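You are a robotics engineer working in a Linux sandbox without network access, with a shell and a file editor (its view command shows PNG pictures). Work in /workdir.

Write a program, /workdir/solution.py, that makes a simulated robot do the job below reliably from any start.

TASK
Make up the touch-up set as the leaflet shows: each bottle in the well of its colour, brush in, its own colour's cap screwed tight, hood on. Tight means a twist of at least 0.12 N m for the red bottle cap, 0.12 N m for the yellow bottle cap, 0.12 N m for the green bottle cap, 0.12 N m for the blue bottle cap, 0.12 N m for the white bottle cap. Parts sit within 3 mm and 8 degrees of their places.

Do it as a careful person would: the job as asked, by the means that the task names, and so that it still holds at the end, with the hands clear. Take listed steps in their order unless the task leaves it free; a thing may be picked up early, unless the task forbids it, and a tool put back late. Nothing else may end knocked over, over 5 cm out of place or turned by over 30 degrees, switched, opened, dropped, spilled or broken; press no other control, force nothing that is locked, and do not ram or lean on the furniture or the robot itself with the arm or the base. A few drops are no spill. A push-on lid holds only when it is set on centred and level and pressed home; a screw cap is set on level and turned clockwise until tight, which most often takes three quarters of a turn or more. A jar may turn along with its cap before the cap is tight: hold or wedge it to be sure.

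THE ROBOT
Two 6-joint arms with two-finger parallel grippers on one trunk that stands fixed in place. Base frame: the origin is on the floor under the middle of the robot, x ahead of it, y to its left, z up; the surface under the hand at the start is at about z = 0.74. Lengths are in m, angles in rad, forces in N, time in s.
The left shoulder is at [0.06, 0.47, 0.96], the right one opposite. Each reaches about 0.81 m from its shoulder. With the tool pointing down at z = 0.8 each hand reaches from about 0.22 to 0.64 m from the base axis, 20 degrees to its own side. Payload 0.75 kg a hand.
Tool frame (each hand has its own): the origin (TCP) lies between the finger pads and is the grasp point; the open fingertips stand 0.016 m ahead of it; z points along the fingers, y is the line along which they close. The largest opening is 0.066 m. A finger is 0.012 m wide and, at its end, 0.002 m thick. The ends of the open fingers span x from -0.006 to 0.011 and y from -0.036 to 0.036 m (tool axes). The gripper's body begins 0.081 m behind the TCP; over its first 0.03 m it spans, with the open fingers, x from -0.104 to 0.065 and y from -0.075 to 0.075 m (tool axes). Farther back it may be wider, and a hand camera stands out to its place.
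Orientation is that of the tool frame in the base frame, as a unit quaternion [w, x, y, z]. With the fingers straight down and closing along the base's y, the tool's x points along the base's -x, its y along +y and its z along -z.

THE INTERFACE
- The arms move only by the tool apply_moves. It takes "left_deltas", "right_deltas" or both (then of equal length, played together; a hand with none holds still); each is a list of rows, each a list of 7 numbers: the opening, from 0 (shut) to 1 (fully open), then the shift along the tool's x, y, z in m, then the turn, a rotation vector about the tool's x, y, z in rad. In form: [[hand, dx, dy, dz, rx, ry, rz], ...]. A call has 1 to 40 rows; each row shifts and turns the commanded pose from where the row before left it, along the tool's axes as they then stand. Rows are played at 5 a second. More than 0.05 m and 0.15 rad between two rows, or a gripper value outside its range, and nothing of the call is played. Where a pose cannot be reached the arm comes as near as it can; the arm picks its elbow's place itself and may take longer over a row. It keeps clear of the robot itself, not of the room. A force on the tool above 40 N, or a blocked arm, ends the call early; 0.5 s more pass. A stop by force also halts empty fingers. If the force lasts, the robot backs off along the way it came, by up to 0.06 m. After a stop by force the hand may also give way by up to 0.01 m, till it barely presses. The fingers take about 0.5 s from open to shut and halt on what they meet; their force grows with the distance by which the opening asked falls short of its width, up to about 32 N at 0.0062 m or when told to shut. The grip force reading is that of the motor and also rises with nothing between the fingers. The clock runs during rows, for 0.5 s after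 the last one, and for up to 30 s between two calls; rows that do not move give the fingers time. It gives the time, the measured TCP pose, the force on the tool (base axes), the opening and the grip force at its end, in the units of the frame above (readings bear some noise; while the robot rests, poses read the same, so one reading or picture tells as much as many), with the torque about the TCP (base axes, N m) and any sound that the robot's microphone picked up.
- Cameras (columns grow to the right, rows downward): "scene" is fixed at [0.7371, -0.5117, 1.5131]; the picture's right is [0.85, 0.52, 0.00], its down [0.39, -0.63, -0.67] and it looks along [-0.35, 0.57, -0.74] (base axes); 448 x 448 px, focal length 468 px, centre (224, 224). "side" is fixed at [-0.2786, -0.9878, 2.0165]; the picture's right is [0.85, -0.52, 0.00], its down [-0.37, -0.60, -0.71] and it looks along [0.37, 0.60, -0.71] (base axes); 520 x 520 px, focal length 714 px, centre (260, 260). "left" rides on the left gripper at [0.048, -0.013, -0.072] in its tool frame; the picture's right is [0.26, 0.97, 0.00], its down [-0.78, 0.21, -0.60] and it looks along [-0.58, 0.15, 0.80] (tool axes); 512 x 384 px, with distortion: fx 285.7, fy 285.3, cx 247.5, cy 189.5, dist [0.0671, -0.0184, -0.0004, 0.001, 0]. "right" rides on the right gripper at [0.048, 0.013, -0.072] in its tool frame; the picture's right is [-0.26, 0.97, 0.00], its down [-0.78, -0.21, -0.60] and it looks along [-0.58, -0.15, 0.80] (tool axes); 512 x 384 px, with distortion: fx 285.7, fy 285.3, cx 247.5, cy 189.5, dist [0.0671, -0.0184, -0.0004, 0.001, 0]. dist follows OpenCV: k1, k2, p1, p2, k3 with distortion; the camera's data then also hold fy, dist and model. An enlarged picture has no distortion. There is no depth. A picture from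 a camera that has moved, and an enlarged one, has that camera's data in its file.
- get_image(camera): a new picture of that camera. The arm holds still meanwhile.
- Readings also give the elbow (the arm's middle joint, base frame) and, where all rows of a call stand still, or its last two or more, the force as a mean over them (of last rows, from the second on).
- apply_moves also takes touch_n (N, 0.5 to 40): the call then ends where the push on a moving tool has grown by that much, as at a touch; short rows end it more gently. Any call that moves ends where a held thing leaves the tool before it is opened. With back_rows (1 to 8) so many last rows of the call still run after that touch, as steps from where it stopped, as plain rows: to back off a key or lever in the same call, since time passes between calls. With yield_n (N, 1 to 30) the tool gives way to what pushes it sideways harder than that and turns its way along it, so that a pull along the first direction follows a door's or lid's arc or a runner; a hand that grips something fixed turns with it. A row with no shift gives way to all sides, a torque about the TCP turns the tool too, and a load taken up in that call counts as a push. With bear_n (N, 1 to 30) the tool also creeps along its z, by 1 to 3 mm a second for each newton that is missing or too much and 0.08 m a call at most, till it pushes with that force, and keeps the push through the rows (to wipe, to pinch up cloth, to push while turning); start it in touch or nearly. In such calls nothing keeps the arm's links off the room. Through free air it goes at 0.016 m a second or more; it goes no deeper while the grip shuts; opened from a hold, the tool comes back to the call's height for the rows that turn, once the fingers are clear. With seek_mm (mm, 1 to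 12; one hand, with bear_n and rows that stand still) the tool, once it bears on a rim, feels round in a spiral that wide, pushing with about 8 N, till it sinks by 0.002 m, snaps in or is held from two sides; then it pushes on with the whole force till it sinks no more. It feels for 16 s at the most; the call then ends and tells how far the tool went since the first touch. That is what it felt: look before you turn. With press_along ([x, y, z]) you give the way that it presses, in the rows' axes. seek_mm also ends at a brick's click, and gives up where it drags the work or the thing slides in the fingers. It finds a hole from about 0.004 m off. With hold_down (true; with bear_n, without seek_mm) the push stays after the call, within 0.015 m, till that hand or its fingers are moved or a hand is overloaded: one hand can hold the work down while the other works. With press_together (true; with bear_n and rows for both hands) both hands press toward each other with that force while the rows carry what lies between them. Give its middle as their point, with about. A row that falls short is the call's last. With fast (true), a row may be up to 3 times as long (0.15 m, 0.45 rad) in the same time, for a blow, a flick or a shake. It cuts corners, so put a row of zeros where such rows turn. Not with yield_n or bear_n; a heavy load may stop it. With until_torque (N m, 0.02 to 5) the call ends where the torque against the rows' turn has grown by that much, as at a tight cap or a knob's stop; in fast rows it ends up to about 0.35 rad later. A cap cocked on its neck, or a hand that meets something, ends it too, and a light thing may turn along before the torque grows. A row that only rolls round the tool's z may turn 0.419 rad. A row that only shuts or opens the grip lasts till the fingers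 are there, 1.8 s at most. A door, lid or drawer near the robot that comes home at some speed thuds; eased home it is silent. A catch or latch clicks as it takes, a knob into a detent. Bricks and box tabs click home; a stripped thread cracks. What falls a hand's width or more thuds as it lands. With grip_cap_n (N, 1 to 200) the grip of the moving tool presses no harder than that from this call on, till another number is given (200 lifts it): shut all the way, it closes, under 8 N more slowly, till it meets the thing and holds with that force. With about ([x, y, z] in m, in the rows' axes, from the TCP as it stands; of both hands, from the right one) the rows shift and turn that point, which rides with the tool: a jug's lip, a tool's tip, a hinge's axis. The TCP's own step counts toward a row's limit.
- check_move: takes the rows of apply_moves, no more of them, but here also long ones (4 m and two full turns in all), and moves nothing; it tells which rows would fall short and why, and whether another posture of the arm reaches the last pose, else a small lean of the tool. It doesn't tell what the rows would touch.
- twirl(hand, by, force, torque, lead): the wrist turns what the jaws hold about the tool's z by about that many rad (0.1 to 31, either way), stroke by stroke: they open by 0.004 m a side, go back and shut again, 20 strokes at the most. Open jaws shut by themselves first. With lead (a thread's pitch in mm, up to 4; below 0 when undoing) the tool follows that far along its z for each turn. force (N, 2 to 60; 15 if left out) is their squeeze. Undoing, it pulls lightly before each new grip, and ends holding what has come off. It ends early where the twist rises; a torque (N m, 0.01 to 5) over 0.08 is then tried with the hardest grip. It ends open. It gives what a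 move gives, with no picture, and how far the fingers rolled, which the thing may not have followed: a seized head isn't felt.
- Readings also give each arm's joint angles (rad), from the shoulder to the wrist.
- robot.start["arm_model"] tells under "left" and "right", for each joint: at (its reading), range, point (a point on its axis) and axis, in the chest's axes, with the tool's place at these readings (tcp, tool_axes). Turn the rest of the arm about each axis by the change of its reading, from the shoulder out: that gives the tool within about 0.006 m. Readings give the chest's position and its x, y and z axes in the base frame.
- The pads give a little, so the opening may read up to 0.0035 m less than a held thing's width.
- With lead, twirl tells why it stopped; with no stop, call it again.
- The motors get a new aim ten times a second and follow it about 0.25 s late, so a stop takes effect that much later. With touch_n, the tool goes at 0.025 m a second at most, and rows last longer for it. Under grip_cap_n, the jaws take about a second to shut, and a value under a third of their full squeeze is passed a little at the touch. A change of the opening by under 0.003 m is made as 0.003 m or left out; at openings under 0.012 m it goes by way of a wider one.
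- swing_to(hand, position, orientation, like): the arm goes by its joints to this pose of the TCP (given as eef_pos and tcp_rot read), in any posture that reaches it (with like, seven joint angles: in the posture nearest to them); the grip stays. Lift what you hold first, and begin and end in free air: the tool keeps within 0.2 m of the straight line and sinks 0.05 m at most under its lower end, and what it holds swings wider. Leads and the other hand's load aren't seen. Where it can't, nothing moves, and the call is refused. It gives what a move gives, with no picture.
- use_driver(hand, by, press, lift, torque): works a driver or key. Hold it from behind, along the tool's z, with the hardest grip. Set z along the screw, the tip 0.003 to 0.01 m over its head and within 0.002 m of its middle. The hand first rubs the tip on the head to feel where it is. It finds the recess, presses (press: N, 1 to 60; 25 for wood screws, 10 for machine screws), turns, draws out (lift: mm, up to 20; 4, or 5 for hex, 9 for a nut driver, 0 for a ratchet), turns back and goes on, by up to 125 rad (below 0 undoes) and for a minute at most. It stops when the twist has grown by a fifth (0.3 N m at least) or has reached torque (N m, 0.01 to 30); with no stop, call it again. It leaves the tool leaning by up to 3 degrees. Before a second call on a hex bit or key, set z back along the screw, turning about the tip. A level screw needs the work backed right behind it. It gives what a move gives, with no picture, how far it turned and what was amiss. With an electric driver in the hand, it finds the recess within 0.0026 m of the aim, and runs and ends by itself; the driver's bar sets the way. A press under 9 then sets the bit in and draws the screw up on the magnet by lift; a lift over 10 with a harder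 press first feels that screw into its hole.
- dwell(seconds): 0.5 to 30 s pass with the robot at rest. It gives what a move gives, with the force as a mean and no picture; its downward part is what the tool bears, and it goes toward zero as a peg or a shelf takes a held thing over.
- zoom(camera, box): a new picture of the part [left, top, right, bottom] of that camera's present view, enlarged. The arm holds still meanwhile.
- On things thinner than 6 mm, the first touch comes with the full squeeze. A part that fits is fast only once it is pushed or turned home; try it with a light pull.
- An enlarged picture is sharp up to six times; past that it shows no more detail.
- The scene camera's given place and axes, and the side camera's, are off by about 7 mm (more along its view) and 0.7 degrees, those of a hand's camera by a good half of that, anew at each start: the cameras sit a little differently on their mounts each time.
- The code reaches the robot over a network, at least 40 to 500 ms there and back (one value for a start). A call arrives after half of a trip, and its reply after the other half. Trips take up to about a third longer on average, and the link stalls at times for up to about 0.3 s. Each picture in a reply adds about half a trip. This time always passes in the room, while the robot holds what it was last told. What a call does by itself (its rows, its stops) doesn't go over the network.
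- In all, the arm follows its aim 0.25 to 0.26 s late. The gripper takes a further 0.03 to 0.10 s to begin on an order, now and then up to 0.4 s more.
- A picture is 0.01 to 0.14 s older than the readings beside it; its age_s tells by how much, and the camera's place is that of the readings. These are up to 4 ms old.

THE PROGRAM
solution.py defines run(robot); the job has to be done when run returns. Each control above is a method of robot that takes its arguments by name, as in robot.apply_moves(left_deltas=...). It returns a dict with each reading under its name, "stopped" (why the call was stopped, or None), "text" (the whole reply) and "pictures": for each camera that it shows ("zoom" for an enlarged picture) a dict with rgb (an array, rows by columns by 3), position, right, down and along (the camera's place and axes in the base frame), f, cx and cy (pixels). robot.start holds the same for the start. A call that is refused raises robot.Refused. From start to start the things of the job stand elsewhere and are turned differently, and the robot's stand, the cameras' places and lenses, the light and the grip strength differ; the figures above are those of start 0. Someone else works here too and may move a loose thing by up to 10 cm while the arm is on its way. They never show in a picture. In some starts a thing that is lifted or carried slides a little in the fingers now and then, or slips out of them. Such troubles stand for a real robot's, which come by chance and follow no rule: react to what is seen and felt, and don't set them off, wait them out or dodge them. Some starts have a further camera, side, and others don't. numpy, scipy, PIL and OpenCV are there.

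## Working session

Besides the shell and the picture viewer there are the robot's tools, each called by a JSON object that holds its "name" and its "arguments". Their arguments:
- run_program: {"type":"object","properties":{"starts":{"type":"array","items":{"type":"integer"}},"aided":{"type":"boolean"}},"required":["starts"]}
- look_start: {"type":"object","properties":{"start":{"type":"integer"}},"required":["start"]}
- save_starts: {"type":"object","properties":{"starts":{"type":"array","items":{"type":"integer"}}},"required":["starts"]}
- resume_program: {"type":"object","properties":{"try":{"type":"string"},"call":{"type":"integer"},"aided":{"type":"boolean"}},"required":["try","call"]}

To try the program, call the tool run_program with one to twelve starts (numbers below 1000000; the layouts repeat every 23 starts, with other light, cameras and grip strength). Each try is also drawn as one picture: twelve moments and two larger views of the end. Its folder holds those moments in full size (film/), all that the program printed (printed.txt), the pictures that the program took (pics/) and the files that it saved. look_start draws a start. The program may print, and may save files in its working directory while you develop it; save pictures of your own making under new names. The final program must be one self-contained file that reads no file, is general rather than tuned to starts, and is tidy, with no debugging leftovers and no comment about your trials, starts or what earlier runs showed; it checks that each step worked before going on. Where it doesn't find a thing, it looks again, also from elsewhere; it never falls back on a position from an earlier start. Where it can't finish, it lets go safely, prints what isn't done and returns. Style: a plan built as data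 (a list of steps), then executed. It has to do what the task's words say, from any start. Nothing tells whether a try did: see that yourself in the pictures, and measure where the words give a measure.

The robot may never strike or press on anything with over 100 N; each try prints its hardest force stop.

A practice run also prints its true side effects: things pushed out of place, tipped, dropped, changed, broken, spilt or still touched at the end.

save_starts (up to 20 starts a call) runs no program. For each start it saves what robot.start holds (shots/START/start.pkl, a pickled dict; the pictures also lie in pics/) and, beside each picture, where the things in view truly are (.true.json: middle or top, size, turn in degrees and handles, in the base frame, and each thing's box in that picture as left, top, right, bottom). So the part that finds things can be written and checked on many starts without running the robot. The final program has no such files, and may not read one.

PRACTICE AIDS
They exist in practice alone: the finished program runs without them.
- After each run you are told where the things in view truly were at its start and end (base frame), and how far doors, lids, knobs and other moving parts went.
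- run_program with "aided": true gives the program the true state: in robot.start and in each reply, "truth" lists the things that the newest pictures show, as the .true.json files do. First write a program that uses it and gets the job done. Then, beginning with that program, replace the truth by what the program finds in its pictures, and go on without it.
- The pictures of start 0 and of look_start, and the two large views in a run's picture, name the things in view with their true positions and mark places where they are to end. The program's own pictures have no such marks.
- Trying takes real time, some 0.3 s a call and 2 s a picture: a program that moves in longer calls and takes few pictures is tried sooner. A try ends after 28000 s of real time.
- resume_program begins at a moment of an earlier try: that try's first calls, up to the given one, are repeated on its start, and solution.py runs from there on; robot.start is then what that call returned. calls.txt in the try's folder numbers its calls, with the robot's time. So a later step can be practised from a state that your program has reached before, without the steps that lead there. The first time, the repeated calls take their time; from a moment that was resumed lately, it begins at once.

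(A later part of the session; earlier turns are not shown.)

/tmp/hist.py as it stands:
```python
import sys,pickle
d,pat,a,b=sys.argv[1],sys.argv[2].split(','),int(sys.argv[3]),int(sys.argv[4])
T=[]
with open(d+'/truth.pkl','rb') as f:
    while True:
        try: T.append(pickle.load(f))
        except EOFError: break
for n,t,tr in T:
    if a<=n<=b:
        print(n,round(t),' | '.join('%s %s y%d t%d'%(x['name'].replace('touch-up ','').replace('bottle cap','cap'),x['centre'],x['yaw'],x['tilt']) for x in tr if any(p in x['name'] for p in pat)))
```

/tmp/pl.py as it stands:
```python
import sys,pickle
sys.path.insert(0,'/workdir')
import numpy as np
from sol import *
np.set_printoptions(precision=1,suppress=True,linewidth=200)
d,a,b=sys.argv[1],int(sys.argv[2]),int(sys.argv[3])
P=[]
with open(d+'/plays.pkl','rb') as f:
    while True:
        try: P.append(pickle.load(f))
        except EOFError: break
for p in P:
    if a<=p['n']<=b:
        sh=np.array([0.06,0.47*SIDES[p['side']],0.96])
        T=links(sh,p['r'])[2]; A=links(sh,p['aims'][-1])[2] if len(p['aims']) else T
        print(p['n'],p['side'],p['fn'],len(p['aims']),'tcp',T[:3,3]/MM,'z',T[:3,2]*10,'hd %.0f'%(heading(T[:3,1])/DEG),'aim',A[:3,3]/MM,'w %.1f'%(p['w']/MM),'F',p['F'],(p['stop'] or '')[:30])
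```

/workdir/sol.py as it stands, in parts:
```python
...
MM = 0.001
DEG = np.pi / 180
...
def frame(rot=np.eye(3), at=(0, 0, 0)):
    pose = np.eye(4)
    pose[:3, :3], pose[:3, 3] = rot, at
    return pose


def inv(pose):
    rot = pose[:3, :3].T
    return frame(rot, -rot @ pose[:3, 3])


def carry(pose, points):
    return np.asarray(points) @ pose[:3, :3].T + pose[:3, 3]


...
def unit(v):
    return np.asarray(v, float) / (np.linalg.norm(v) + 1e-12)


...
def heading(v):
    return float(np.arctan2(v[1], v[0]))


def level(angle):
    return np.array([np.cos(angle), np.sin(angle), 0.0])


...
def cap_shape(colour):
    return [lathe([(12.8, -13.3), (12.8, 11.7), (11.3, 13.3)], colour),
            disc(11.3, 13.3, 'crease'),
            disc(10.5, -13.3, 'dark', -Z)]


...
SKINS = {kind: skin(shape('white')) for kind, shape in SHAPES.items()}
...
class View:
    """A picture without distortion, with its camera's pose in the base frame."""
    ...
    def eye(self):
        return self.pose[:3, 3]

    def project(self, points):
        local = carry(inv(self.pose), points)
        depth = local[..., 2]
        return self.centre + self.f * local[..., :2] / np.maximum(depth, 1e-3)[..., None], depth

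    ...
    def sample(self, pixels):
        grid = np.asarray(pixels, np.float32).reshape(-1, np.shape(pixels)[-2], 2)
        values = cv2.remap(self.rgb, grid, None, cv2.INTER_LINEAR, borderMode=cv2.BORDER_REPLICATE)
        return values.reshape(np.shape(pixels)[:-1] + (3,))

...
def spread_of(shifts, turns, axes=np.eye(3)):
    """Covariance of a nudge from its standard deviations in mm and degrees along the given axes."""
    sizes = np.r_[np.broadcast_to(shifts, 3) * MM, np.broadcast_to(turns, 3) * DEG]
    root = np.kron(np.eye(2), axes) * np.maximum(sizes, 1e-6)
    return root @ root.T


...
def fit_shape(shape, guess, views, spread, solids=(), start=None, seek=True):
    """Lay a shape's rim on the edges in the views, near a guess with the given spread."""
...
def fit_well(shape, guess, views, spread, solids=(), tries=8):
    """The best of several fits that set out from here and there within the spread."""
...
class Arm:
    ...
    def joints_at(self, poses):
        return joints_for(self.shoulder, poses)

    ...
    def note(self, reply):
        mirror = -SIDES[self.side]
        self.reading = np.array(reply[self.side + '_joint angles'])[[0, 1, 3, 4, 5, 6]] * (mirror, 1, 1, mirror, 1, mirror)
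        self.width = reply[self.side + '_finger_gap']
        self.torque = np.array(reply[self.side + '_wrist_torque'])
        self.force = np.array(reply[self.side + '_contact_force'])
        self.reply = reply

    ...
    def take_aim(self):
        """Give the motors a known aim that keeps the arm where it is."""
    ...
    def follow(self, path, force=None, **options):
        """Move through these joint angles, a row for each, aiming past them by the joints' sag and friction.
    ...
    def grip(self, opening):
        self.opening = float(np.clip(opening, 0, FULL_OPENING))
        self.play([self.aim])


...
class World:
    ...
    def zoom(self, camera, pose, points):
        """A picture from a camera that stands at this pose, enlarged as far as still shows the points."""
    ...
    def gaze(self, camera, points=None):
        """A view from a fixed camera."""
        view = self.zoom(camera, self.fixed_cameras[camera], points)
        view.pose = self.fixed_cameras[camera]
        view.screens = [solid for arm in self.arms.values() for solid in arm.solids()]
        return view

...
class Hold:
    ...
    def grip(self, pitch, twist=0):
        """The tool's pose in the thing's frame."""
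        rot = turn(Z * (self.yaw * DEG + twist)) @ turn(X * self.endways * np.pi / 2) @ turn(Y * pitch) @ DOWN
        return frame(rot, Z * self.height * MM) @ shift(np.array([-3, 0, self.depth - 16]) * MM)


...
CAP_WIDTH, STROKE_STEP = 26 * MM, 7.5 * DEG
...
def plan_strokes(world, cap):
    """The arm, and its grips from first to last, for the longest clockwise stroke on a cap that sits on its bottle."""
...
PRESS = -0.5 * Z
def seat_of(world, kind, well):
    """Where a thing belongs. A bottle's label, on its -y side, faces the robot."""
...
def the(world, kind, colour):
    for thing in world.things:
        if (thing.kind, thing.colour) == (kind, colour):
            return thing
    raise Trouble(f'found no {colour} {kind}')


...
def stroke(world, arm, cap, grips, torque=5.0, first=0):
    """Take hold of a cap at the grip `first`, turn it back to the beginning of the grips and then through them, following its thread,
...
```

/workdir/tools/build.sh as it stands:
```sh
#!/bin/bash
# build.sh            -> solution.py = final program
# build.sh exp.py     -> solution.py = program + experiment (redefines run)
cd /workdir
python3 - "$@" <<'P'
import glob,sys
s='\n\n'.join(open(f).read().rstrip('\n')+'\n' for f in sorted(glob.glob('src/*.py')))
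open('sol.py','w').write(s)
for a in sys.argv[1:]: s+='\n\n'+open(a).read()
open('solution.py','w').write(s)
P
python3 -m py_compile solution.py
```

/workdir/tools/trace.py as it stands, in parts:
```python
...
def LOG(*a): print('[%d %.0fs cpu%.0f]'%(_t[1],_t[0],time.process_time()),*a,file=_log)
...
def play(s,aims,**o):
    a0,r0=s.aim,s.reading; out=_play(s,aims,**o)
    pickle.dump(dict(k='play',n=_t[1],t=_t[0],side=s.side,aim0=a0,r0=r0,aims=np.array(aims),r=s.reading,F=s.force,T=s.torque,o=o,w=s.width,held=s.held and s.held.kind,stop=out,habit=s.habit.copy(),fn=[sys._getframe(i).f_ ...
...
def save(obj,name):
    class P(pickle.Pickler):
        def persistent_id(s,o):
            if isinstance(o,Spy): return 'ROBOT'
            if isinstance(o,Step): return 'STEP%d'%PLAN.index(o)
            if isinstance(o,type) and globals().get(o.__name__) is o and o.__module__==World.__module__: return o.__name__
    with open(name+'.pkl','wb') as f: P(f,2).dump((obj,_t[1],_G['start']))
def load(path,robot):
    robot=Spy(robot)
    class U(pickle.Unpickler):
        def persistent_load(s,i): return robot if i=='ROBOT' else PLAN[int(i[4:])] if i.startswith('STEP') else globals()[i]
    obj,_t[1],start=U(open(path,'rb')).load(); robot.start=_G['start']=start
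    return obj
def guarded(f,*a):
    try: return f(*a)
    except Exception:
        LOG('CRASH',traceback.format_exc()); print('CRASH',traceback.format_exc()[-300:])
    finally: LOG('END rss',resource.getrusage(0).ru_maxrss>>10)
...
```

```bash
cd /workdir && python3 - <<'EOF'
from PIL import Image
import glob
fs=sorted(glob.glob('/workdir/runs/034_start231/pics/*zoom.png'))[1:]
sel=[fs[i] for i in (0,1,2,3,4,5,6,8,10,11,12,13)]
W=Image.new('RGB',(4*320,3*300))
for k,f in enumerate(sel):
    W.paste(Image.open(f).crop((96,40,416,340)),((k%4)*320,(k//4)*300))
W.save('/tmp/m.png')
EOF
```

```text
(no output)
```

View /tmp/m.png

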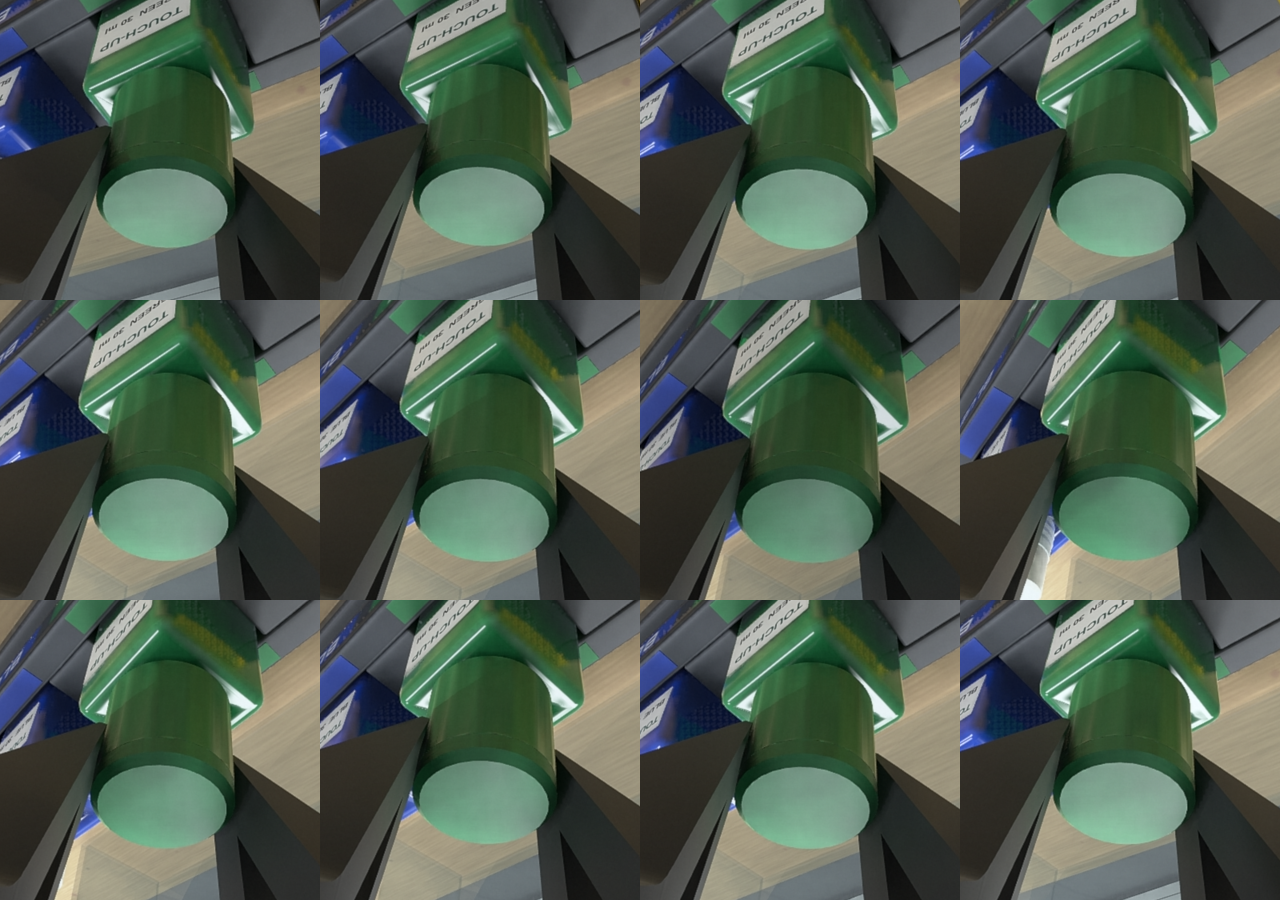

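```bash
cd /workdir && cat > /tmp/unw.py <<'EOF'
import sys,glob,json,pickle
sys.path.insert(0,'/workdir')
from sol import *
from PIL import Image
fs=sorted(glob.glob('/workdir/runs/034_start231/pics/*zoom.png'))[1:]
rows=[]
pose=None
for f in fs:
    j=json.load(open(f[:-4]+'.json')); j=j.get('camera',j) if isinstance(j.get('camera'),dict) else j
    v=View({**j,'rgb':np.array(Image.open(f).convert('RGB'))})
    shape=cap_shape('green')
    if pose is None:
        ray=unit(v.ray(np.array([258,205.]))); g=frame(np.eye(3),v.eye+ray*0.097)
        fit=fit_well(shape,g,[v],spread_of(5,2),tries=12)
    else: fit=fit_shape(shape,v.pose@pose,[v],spread_of(1,1))
    pose=inv(v.pose)@fit.pose
    az=heading(v.eye-fit.pose[:3,3])
    a=az+np.arange(-70,70.1,0.25)*DEG
    pts=np.array([[fit.pose[:3,3]+12.9*MM*level(x)+Z*z*MM for x in a] for z in np.linspace(-8,4,25)])
    s=v.sample(v.project(pts)[0]).mean(0).mean(-1)
    d=abs(np.gradient(ndimage.gaussian_filter1d(np.log(s),3)))
    rows.append(np.clip((d-ndimage.minimum_filter1d(d,30))/0.004,0,1))
im=np.repeat(np.array(rows),14,0); im=cv2.resize(im,None,fx=2,fy=1)
cv2.imwrite('/tmp/m.png',(im*255).astype(np.uint8))
EOF
python3 /tmp/unw.py
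```

```text
(no output)
```

View /tmp/m.png

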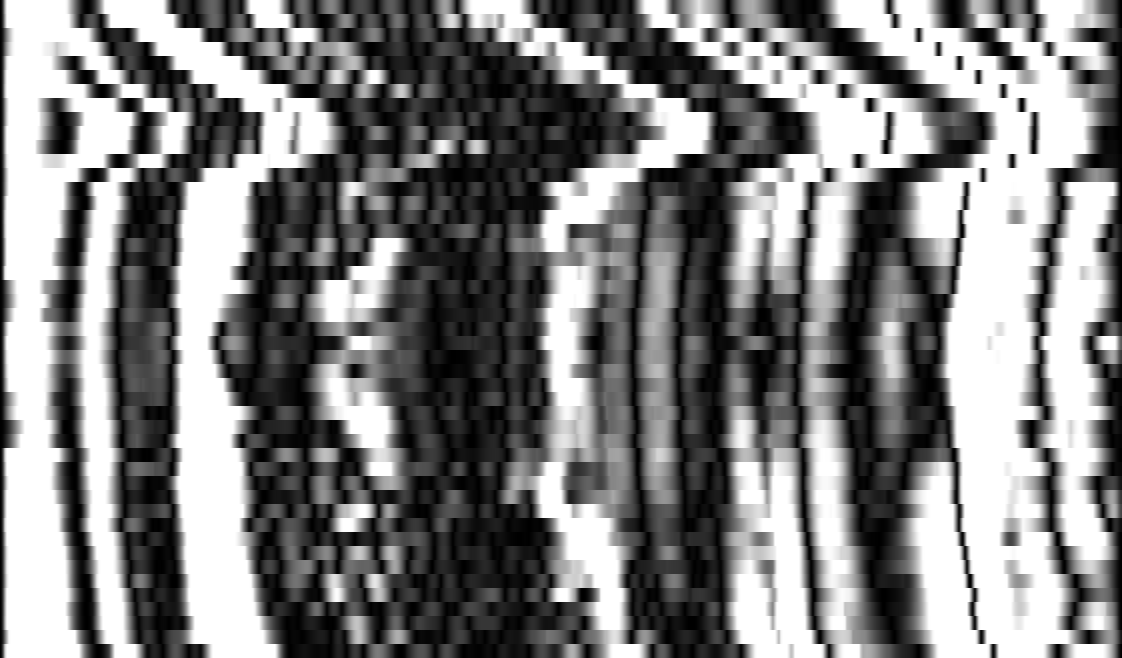

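```bash
cd /workdir && ls runs/038_start292/ck runs/038_start276/ck | tr '\n' ' '; python3 /tmp/pl.py runs/038_start292 490 514; sed -n 490,500p runs/038_start292/calls.txt
cat > /tmp/e26.py <<'EOF'
def plays(d):
    P=[]
    with open(d+'/plays.pkl','rb') as f:
        while True:
            try: P.append(pickle.load(f))
            except EOFError: return P
def setup(robot,d,n,col):
    now=robot.start
    ck=max(f for f in os.listdir(d+'/ck') if int(f[:4])<=n)
    world,done=load(d+'/ck/'+ck,robot); _t[1]=n
    P=[p for p in plays(d) if p['n']>n and len(p['aims'])]
    arm=world.arms[P[0]['side']]; arm.note(now); arm.aim=P[0]['aim0']; arm.aim_known=True; arm.habit=P[0]['habit']
    cap=the(world,'cap',col); cap.home=col; cap.pose=seat_of(world,'cap',col)
    def tell(w):
        world.zoom(arm.side,arm.pose@arm.mount,carry(cap.pose,SKINS['cap']*2.5))
        tr={t['name']:t for t in _truth['last']}
        c,b=tr.get(col+' bottle cap'),tr.get(col+' touch-up bottle')
        if not (c and b): return LOG(w,'untold',c,b)
        LOG(w,'hand %.1f T %.2f w %.1f c-b %d (b %d)'%(heading(arm.pose[:3,1])/DEG,arm.torque@arm.pose[:3,2],arm.width/MM,(c['yaw']-b['yaw'])%360,b['yaw']),c['centre'],c['tilt'],b['centre'],b['tilt'])
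    return world,arm,cap,P,tell
def again(arm,p):
    if p['fn'][0]=='grip': arm.grip(0 if p['w']<0.03 else 0.034)
    else:
        if not arm.aim_known: arm.take_aim()
        arm.play(list(p['aims']),**p['o'])
def expA(robot):
    world,arm,cap,P,tell=setup(robot,'/workdir/runs/038_start292',494,'blue')
    arm.opening=0.034
    for p in P:
        if p['n']>512: break
        again(arm,p)
        if p['n']>=496: tell('%d %s'%(p['n'],p['fn'][:2]))
def expB(robot):
    world,arm,cap,P,tell=setup(robot,'/workdir/runs/038_start276',880,'white')
    arm.opening=0
    for p in P:
        if p['n']>885: break
        if p['n']==885: arm.opening=0.044
        again(arm,p)
        if p['n']>=884: tell('%d %s'%(p['n'],p['fn'][:2])); world.gaze('scene',carry(cap.pose,SKINS['cap']*6)); LOG([(t['centre'],t['tilt']) for t in _truth['last'] if 'white' in t['name']])
def run(robot): _G['start']=None; guarded(expA if robot.start['t']<1500 else expB,robot)
EOF
tools/build.sh tools/trace.py /tmp/e26.py
```

```text
runs/038_start276/ck: 0068.pkl 0084.pkl 0099.pkl 0114.pkl 0202.pkl 0223.pkl 0239.pkl 0255.pkl 0271.pkl 0300.pkl 0329.pkl 0399.pkl 0461.pkl 0523.pkl 0585.pkl 0627.pkl 0705.pkl 0765.pkl 0822.pkl 0884.pkl 0945.pkl 1014.pkl 1133.pkl 1251.pkl 1369.pkl  runs/038_start292/ck: 0093.pkl 0113.pkl 0129.pkl 0202.pkl 0230.pkl 0246.pkl 0261.pkl 0277.pkl 0294.pkl 0325.pkl 0356.pkl 0390.pkl 0450.pkl 0514.pkl 0567.pkl 0623.pkl 0683.pkl 490 right ['follow', 'regrip', 'wind'] 15 tcp [484.1 -25.6 837.9] z [-1.5  4.7 -8.7] hd -163 aim [489.6 -22.5 849.1] w 34.0 F [-9.8 -7.7  0.1] 
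491 right ['grip', 'stroke', 'wind'] 1 tcp [484.7 -25.9 838.8] z [-1.5  4.7 -8.7] hd -163 aim [489.6 -22.5 849.1] w 24.8 F [-1.3 -1.3  1.5] 
491 right ['follow', 'stroke', 'wind'] 0 tcp [484.7 -25.9 838.8] z [-1.5  4.7 -8.7] hd -163 aim [484.7 -25.9 838.8] w 24.8 F [-1.3 -1.3  1.5] 
492 right ['follow', 'stroke', 'wind'] 15 tcp [484.4 -22.4 840.6] z [ 5.  -0.8 -8.7] hd 83 aim [487.6 -19.1 849.5] w 24.8 F [-6.2 -9.7  1. ] 
493 right ['grip', 'stroke', 'wind'] 1 tcp [485.  -22.4 840.3] z [ 5.  -0.8 -8.6] hd 83 aim [487.6 -19.1 849.5] w 34.7 F [3.7 7.1 1.2] 
494 right ['follow', 'regrip', 'wind'] 15 tcp [484.4 -25.3 838.6] z [-1.5  4.7 -8.7] hd -163 aim [489.8 -22.1 849. ] w 34.7 F [-10.8  -7.2  -0.4] 
495 right ['grip', 'stroke', 'wind'] 1 tcp [484.7 -24.9 838.3] z [-1.5  4.7 -8.7] hd -163 aim [489.8 -22.1 849. ] w 24.8 F [0.1 0.5 3.3] 
495 right ['follow', 'stroke', 'wind'] 0 tcp [484.7 -24.9 838.3] z [-1.5  4.7 -8.7] hd -163 aim [484.7 -24.9 838.3] w 24.8 F [0.1 0.5 3.3] 
496 right ['follow', 'stroke', 'wind'] 15 tcp [484.1 -21.8 839.9] z [ 4.9 -0.8 -8.7] hd 84 aim [487.9 -18.7 849.1] w 24.8 F [ -7.6 -11.    1.8] 
497 right ['grip', 'stroke', 'wind'] 1 tcp [484.5 -21.8 839.2] z [ 4.9 -0.8 -8.7] hd 84 aim [487.9 -18.7 849.1] w 34.7 F [ 4.2  7.3 -0.1] 
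498 right ['follow', 'regrip', 'wind'] 14 tcp [484.4 -24.3 836.8] z [-1.4  4.7 -8.7] hd -163 aim [489.9 -21.7 849. ] w 34.7 F [-10.2  -7.7   0.4] 
499 right ['grip', 'stroke', 'wind'] 1 tcp [484.7 -24.  837.2] z [-1.5  4.6 -8.7] hd -162 aim [489.9 -21.7 849. ] w 24.4 F [-11.6  -7.8   0.4] 
499 right ['follow', 'stroke', 'wind'] 0 tcp [484.7 -24.  837.2] z [-1.5  4.6 -8.7] hd -162 aim [484.7 -24.  837.2] w 24.4 F [-11.6  -7.8   0.4] 
500 right ['follow', 'stroke', 'wind'] 15 tcp [484.6 -24.2 843.1] z [-1.3  4.7 -8.7] hd -164 aim [488.  -18.7 849.5] w 24.4 F [-10.   -7.4  -0.7] stopped in row 3 (right hand):
501 right ['grip', 'stroke', 'wind'] 1 tcp [484.2 -24.3 841.6] z [-1.4  4.7 -8.7] hd -163 aim [484.6 -24.2 843.1] w 34.3 F [-3.1 -1.8  0.3] 
503 right ['follow', 'regrip', 'wind'] 7 tcp [483.5 -24.5 837.2] z [ 2.4  4.3 -8.7] hd 152 aim [488. -20. 868.] w 34.3 F [ 8.4  6.6 -2.4] 
504 right ['grip', 'stroke', 'wind'] 1 tcp [484.  -24.6 838. ] z [ 2.4  4.3 -8.7] hd 152 aim [488. -20. 868.] w 24.8 F [4.7 5.2 0.4] 
505 right ['follow', 'stroke', 'wind'] 6 tcp [486.  -23.9 838.8] z [-1.4  4.7 -8.7] hd -163 aim [489.7 -22.  848.9] w 24.8 F [-10.2  -7.2   0.6] 
506 right ['follow', 'stroke', 'wind'] 12 tcp [482.6 -23.9 837.6] z [ 2.7  4.1 -8.7] hd 149 aim [488.9 -18.7 848.7] w 24.8 F [-0.4  0.6 -0.1] stopped in row 9 (right hand):
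507 right ['grip', 'stroke', 'wind'] 1 tcp [482.4 -24.3 837.5] z [ 2.6  4.1 -8.7] hd 149 aim [482.6 -23.9 837.6] w 34.7 F [-3.5 -2.7 -0.6] 
509 right ['follow', 'regrip', 'wind'] 6 tcp [486.5 -24.  839.4] z [-1.5  4.6 -8.7] hd -163 aim [489.9 -21.6 849.6] w 34.7 F [-9.9 -7.5  0.7] 
510 right ['grip', 'stroke', 'wind'] 1 tcp [487.  -24.2 839.5] z [-1.5  4.7 -8.7] hd -162 aim [489.9 -21.6 849.6] w 24.4 F [-3.6 -2.9  0.8] 
510 right ['follow', 'stroke', 'wind'] 0 tcp [487.  -24.2 839.5] z [-1.5  4.7 -8.7] hd -162 aim [487.  -24.2 839.5] w 24.4 F [-3.6 -2.9  0.8] 
511 right ['follow', 'stroke', 'wind'] 6 tcp [485.2 -24.5 845.1] z [-1.1  4.7 -8.7] hd -166 aim [487.4 -20.  867. ] w 24.8 F [-10.3  -7.8   0. ] stopped in row 3 (right hand):
512 right ['grip', 'stroke', 'wind'] 1 tcp [485.7 -25.2 844.3] z [-1.1  4.7 -8.8] hd -166 aim [485.2 -24.5 845.1] w 34.7 F [-1.8 -1.1 -0.8] 
514 right ['follow', 'slide', 'screw_cap'] 4 tcp [489.3 -48.  882.5] z [-1.2  4.6 -8.8] hd -165 aim [492.3 -48.1 912.5] w 34.7 F [10.3  8.4 -0.4] 
490 993.9 s apply_moves
491 994.9 s apply_moves
492 999.1 s apply_moves
493 1000.5 s apply_moves
494 1004.4 s apply_moves
495 1005.4 s apply_moves
496 1009.6 s apply_moves
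497 1011.0 s apply_moves
498 1014.6 s apply_moves
499 1015.6 s apply_moves
500 1016.6 s apply_moves
```

{"name": "resume_program", "arguments": {"try": "038_start292", "call": 494, "aided": true}}

```text
start 292: the program ran to its end; ended at 1039 s after 33 calls; force stops 0; side effects: none; picture: runs/039_start292/film.png
truly, at the start (base frame, m): red touch-up bottle middle [0.501, 0.376, 0.78], turned 119.0 degrees; brush insert middle [0.436, -0.182, 0.76], turned 18.0 degrees; yellow touch-up bottle middle [0.376, 0.323, 0.78], turned -70.0 degrees; brush insert middle [0.309, 0.323, 0.76], turned -58.0 degrees; green touch-up bottle middle [0.476, 0.272, 0.78], turned 77.0 degrees; brush insert middle [0.363, -0.083, 0.76], turned 32.0 degrees; blue touch-up bottle middle [0.348, 0.115, 0.78], turned -90.0 degrees; brush insert middle [0.43, -0.295, 0.76], turned 167.0 degrees; white touch-up bottle middle [0.303, 0.175, 0.78], turned 141.0 degrees; brush insert middle [0.568, -0.126, 0.76], turned -102.0 degrees; clear hood middle [0.57, 0.03, 0.801], turned -90.0 degrees; red bottle cap middle [0.467, -0.239, 0.765], turned 40.0 degrees; yellow bottle cap middle [0.553, -0.282, 0.765], turned 79.0 degrees; green bottle cap middle [0.33, 0.02, 0.765], turned 1.0 degrees; blue bottle cap middle [0.339, -0.283, 0.765], turned 112.0 degrees; white bottle cap middle [0.322, -0.171, 0.765], turned -162.0 degrees
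truly, at the end (base frame, m): red touch-up bottle middle [0.486, 0.13, 0.792], turned -92.0 degrees; brush insert middle [0.484, 0.078, 0.806], turned 51.0 degrees; yellow touch-up bottle middle [0.486, 0.079, 0.792], turned -91.0 degrees; brush insert middle [0.486, 0.03, 0.806], turned 21.0 degrees; green touch-up bottle middle [0.486, 0.03, 0.792], turned -90.0 degrees; brush insert middle [0.485, -0.02, 0.806], turned 65.0 degrees; blue touch-up bottle middle [0.485, -0.02, 0.792], turned -91.0 degrees; brush insert middle [0.485, -0.07, 0.806], turned 141.0 degrees; white touch-up bottle middle [0.485, -0.07, 0.792], turned -90.0 degrees; brush insert middle [0.485, 0.13, 0.806], turned -167.0 degrees; clear hood middle [0.57, 0.03, 0.801], turned -90.0 degrees; red bottle cap middle [0.467, -0.239, 0.765], turned 40.0 degrees; yellow bottle cap middle [0.553, -0.282, 0.765], turned 79.0 degrees; green bottle cap middle [0.486, 0.03, 0.824], turned -75.0 degrees; blue bottle cap middle [0.485, -0.02, 0.824], turned 4.0 degrees; white bottle cap middle [0.322, -0.171, 0.765], turned -162.0 degrees
```

```bash
cd /workdir; cut -c1-220 runs/039_start292/log.txt; python3 /tmp/hist.py runs/038_start292 blue 450 520 | tail -5
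```

```text
[497 1009s cpu2] 496 ['follow', 'stroke'] hand 83.5 T -0.14 w 24.8 c-b 95 (b -93) [0.485, -0.02, 0.824] 0 [0.485, -0.02, 0.793] 0
[499 1011s cpu3] 497 ['grip', 'stroke'] hand 83.2 T -0.03 w 34.7 c-b 95 (b -93) [0.485, -0.02, 0.824] 0 [0.485, -0.02, 0.792] 0
[501 1015s cpu3] 498 ['follow', 'regrip'] hand -164.4 T 0.00 w 34.7 c-b 95 (b -93) [0.485, -0.02, 0.824] 0 [0.485, -0.02, 0.792] 0
[503 1016s cpu3] 499 ['grip', 'stroke'] hand -164.2 T -0.02 w 24.4 c-b 95 (b -93) [0.485, -0.02, 0.824] 0 [0.485, -0.02, 0.793] 0
[505 1017s cpu3] 500 ['follow', 'stroke'] hand -165.5 T -0.01 w 24.4 c-b 95 (b -90) [0.484, -0.021, 0.829] 0 [0.484, -0.02, 0.797] 0
[507 1018s cpu3] 501 ['grip', 'stroke'] hand -165.2 T 0.03 w 34.3 c-b 95 (b -91) [0.484, -0.02, 0.824] 0 [0.484, -0.02, 0.792] 0
[510 1022s cpu3] 503 ['follow', 'regrip'] hand 150.4 T 0.02 w 34.3 c-b 95 (b -91) [0.484, -0.02, 0.824] 0 [0.484, -0.02, 0.792] 0
[512 1023s cpu3] 504 ['grip', 'stroke'] hand 150.3 T -0.01 w 24.8 c-b 95 (b -90) [0.485, -0.02, 0.824] 1 [0.485, -0.02, 0.793] 1
[514 1025s cpu3] 505 ['follow', 'stroke'] hand -164.1 T -0.06 w 24.8 c-b 137 (b -87) [0.486, -0.02, 0.825] 1 [0.485, -0.02, 0.793] 1
[516 1029s cpu3] 506 ['follow', 'stroke'] hand 146.4 T -0.01 w 24.4 c-b 95 (b -89) [0.485, -0.021, 0.825] 1 [0.484, -0.021, 0.794] 0
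[518 1031s cpu3] 507 ['grip', 'stroke'] hand 146.4 T 0.01 w 34.7 c-b 95 (b -89) [0.484, -0.021, 0.824] 0 [0.484, -0.021, 0.792] 0
[521 1034s cpu3] 509 ['follow', 'regrip'] hand -164.4 T -0.04 w 34.7 c-b 95 (b -89) [0.484, -0.021, 0.824] 0 [0.484, -0.021, 0.792] 0
[523 1035s cpu3] 510 ['grip', 'stroke'] hand -164.1 T 0.01 w 24.4 c-b 95 (b -90) [0.486, -0.02, 0.824] 1 [0.486, -0.02, 0.793] 1
[525 1036s cpu3] 511 ['follow', 'stroke'] hand -167.2 T -0.04 w 24.4 c-b 95 (b -91) [0.485, -0.02, 0.83] 0 [0.485, -0.02, 0.798] 0
[527 1038s cpu3] 512 ['grip', 'stroke'] hand -167.0 T 0.00 w 34.7 c-b 95 (b -91) [0.485, -0.02, 0.824] 0 [0.485, -0.02, 0.792] 0
[527 1038s cpu3] END rss 95
460 926 blue bottle [0.485, -0.02, 0.792] y-90 t0 | blue cap [0.487, -0.021, 0.874] y62 t0
461 926 blue bottle [0.485, -0.02, 0.792] y-90 t0 | blue cap [0.486, -0.02, 0.874] y62 t0
467 934 blue bottle [0.484, -0.021, 0.792] y-89 t0 | blue cap [0.484, -0.021, 0.829] y62 t0
469 937 blue bottle [0.484, -0.021, 0.792] y-89 t0 | blue cap [0.484, -0.021, 0.829] y62 t0
516 1044 blue bottle [0.485, -0.021, 0.792] y-90 t0 | blue cap [0.485, -0.021, 0.824] y5 t0
```

```bash
cd /workdir
cat > /tmp/e27.py <<'EOF'
def expA(robot):
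    world,arm,cap,P,tell=setup(robot,'/workdir/runs/038_start292',494,'blue')
    arm.opening=0.034
    for p in P:
        if p['n']>498: break
        again(arm,p)
    arm.aim_known=False
    a2,grips=plan_strokes(world,cap); LOG(a2.side,len(grips),heading((cap.pose@grips[0])[:3,1])/DEG)
    def brush(): 
        LOG([(t['centre'],t['yaw'],t['tilt']) for t in _truth['last'] if 'brush' in t['name'] and abs(t['centre'][1]+0.02)<0.01])
    def regrip(now, then):
        arm.follow(arm.joints_at(cap.pose @ grips[np.linspace(now, then, abs(now - then) + 1).round().astype(int)]))
    now=0
    global PRESS
    for first,tq,press,wait in ((6,.2,.5,0),(6,.2,.5,0),(6,.2,.5,20),(11,.2,.5,0),(6,.2,6,0),(6,.3,6,0),(11,.2,6,0),(6,.2,.5,0),(6,.2,.5,0)):
        regrip(now,first); PRESS=-press*Z
        if wait: world.robot.dwell(seconds=wait)
        angle,tw=stroke(world,arm,cap,grips[:first+5],tq,first)
        tell('first %d tq %.2f press %.1f'%(first,tq,press)); brush()
        now=int(np.clip(first+angle/STROKE_STEP,1,len(grips)))-1
def run(robot): _G['start']=None; guarded(expA,robot)
EOF
tools/build.sh tools/trace.py /tmp/e26.py /tmp/e27.py
```

```text
(no output)
```

{"name": "resume_program", "arguments": {"try": "038_start292", "call": 494, "aided": true}}

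```text
start 292: the program ran to its end; ended at 1127 s after 68 calls; force stops 0; side effects: none; picture: runs/040_start292/film.png
truly, at the start (base frame, m): red touch-up bottle middle [0.501, 0.376, 0.78], turned 119.0 degrees; brush insert middle [0.436, -0.182, 0.76], turned 18.0 degrees; yellow touch-up bottle middle [0.376, 0.323, 0.78], turned -70.0 degrees; brush insert middle [0.309, 0.323, 0.76], turned -58.0 degrees; green touch-up bottle middle [0.476, 0.272, 0.78], turned 77.0 degrees; brush insert middle [0.363, -0.083, 0.76], turned 32.0 degrees; blue touch-up bottle middle [0.348, 0.115, 0.78], turned -90.0 degrees; brush insert middle [0.43, -0.295, 0.76], turned 167.0 degrees; white touch-up bottle middle [0.303, 0.175, 0.78], turned 141.0 degrees; brush insert middle [0.568, -0.126, 0.76], turned -102.0 degrees; clear hood middle [0.57, 0.03, 0.801], turned -90.0 degrees; red bottle cap middle [0.467, -0.239, 0.765], turned 40.0 degrees; yellow bottle cap middle [0.553, -0.282, 0.765], turned 79.0 degrees; green bottle cap middle [0.33, 0.02, 0.765], turned 1.0 degrees; blue bottle cap middle [0.339, -0.283, 0.765], turned 112.0 degrees; white bottle cap middle [0.322, -0.171, 0.765], turned -162.0 degrees
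truly, at the end (base frame, m): red touch-up bottle middle [0.485, 0.129, 0.792], turned -90.0 degrees; brush insert middle [0.484, 0.077, 0.806], turned 51.0 degrees; yellow touch-up bottle middle [0.485, 0.078, 0.792], turned -90.0 degrees; green touch-up bottle middle [0.485, 0.029, 0.792], turned -90.0 degrees; blue touch-up bottle middle [0.485, -0.02, 0.792], turned -89.0 degrees; brush insert middle [0.485, -0.07, 0.806], turned 142.0 degrees; white touch-up bottle middle [0.485, -0.07, 0.792], turned -90.0 degrees; brush insert middle [0.485, 0.13, 0.806], turned -166.0 degrees; clear hood middle [0.57, 0.03, 0.801], turned -90.0 degrees; red bottle cap middle [0.467, -0.239, 0.765], turned 40.0 degrees; yellow bottle cap middle [0.553, -0.282, 0.765], turned 79.0 degrees; green bottle cap middle [0.485, 0.029, 0.824], turned -74.0 degrees; blue bottle cap middle [0.485, -0.02, 0.824], turned -6.0 degrees; white bottle cap middle [0.322, -0.171, 0.765], turned -162.0 degrees; touch-up case middle [0.484, 0.029, 0.767], turned -90.0 degrees; touch-up work board middle [0.445, 0.03, 0.768], turned -90.0 degrees
```

```bash
cd /workdir; cut -c1-220 runs/040_start292/log.txt
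```

```text
[498 1014s cpu2] right 16 -164.5050055034572
[503 1024s cpu2] stroke 14 of 75.0 from 6 stopped in row 11 (right hand): the torq w 24.4 T [-0.19  0.08 -0.14] F [-0.7 -1.3  2.8] h 0.0
[505 1025s cpu2] first 6 tq 0.20 press 0.5 hand 137.3 T -0.02 w 34.3 c-b 85 (b -88) [0.486, -0.019, 0.824] 0 [0.486, -0.019, 0.792] 0
[505 1025s cpu2] []
[510 1033s cpu2] stroke -5 of 75.0 from 6 stopped in row 8 (right hand): the torqu w 24.1 T [ 0.12 -0.2  -0.13] F [-6.3 -5.6 -1.3] h 0.0
[512 1035s cpu2] first 6 tq 0.20 press 0.5 hand 155.5 T -0.03 w 34.0 c-b 83 (b -90) [0.485, -0.02, 0.824] 0 [0.485, -0.02, 0.792] 0
[512 1035s cpu2] []
[518 1063s cpu2] stroke -7 of 75.0 from 6 stopped in row 8 (right hand): the torqu w 24.4 T [ 0.08 -0.17 -0.09] F [-8.  -5.1 -1.4] h 0.1
[520 1065s cpu2] first 6 tq 0.20 press 0.5 hand 157.3 T 0.00 w 34.3 c-b 83 (b -89) [0.485, -0.02, 0.824] 0 [0.485, -0.02, 0.792] 0
[520 1065s cpu2] []
[525 1076s cpu2] stroke -12 of 112.5 from 11 stopped in row 13 (right hand): the torq w 23.8 T [-0.14  0.1  -0.11] F [5.6 7.6 4. ] h 0.1
[527 1078s cpu2] first 11 tq 0.20 press 0.5 hand 124.3 T 0.01 w 34.0 c-b 83 (b -88) [0.484, -0.021, 0.824] 0 [0.484, -0.021, 0.792] 0
[527 1078s cpu2] []
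[532 1085s cpu2] stroke -4 of 75.0 from 6 stopped in row 7 (right hand): the torqu w 24.4 T [-0.02 -0.1  -0.06] F [-4.1 -4.1 -1.4] h 0.2
[534 1087s cpu2] first 6 tq 0.20 press 6.0 hand 154.7 T -0.00 w 34.3 c-b 82 (b -88) [0.484, -0.021, 0.824] 0 [0.484, -0.021, 0.792] 0
[534 1087s cpu2] []
[539 1094s cpu2] stroke -2 of 75.0 from 6 stopped in row 9 (right hand): the torqu w 24.4 T [ 0.01 -0.19 -0.2 ] F [-6.4 -6.  -1.7] h 0.2
[541 1096s cpu2] first 6 tq 0.30 press 6.0 hand 152.1 T 0.01 w 34.3 c-b 81 (b -88) [0.484, -0.021, 0.824] 0 [0.484, -0.021, 0.792] 0
[541 1096s cpu2] []
[546 1106s cpu2] stroke -12 of 112.5 from 11 stopped in row 12 (right hand): the torq w 24.8 T [-0.14  0.   -0.26] F [5.5 5.9 3.9] h 0.2
[548 1108s cpu2] first 11 tq 0.20 press 6.0 hand 124.3 T -0.02 w 34.3 c-b 83 (b -88) [0.485, -0.021, 0.824] 0 [0.485, -0.021, 0.792] 0
[548 1108s cpu2] []
[553 1116s cpu2] stroke -4 of 75.0 from 6 stopped in row 8 (right hand): the torqu w 24.1 T [ 0.02 -0.14 -0.04] F [-2.8 -3.2  0.2] h 0.3
[555 1118s cpu2] first 6 tq 0.20 press 0.5 hand 155.1 T 0.00 w 34.0 c-b 83 (b -88) [0.484, -0.021, 0.824] 0 [0.484, -0.021, 0.792] 0
[555 1118s cpu2] []
[560 1126s cpu3] stroke -6 of 75.0 from 6 stopped in row 8 (right hand): the torqu w 24.1 T [ 0.16 -0.26 -0.07] F [-5.5 -4.3 -1.6] h 0.3
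[562 1127s cpu3] first 6 tq 0.20 press 0.5 hand 156.5 T 0.03 w 34.0 c-b 83 (b -89) [0.485, -0.02, 0.824] 0 [0.485, -0.02, 0.792] 0
[562 1127s cpu3] []
[562 1127s cpu3] END rss 95
```

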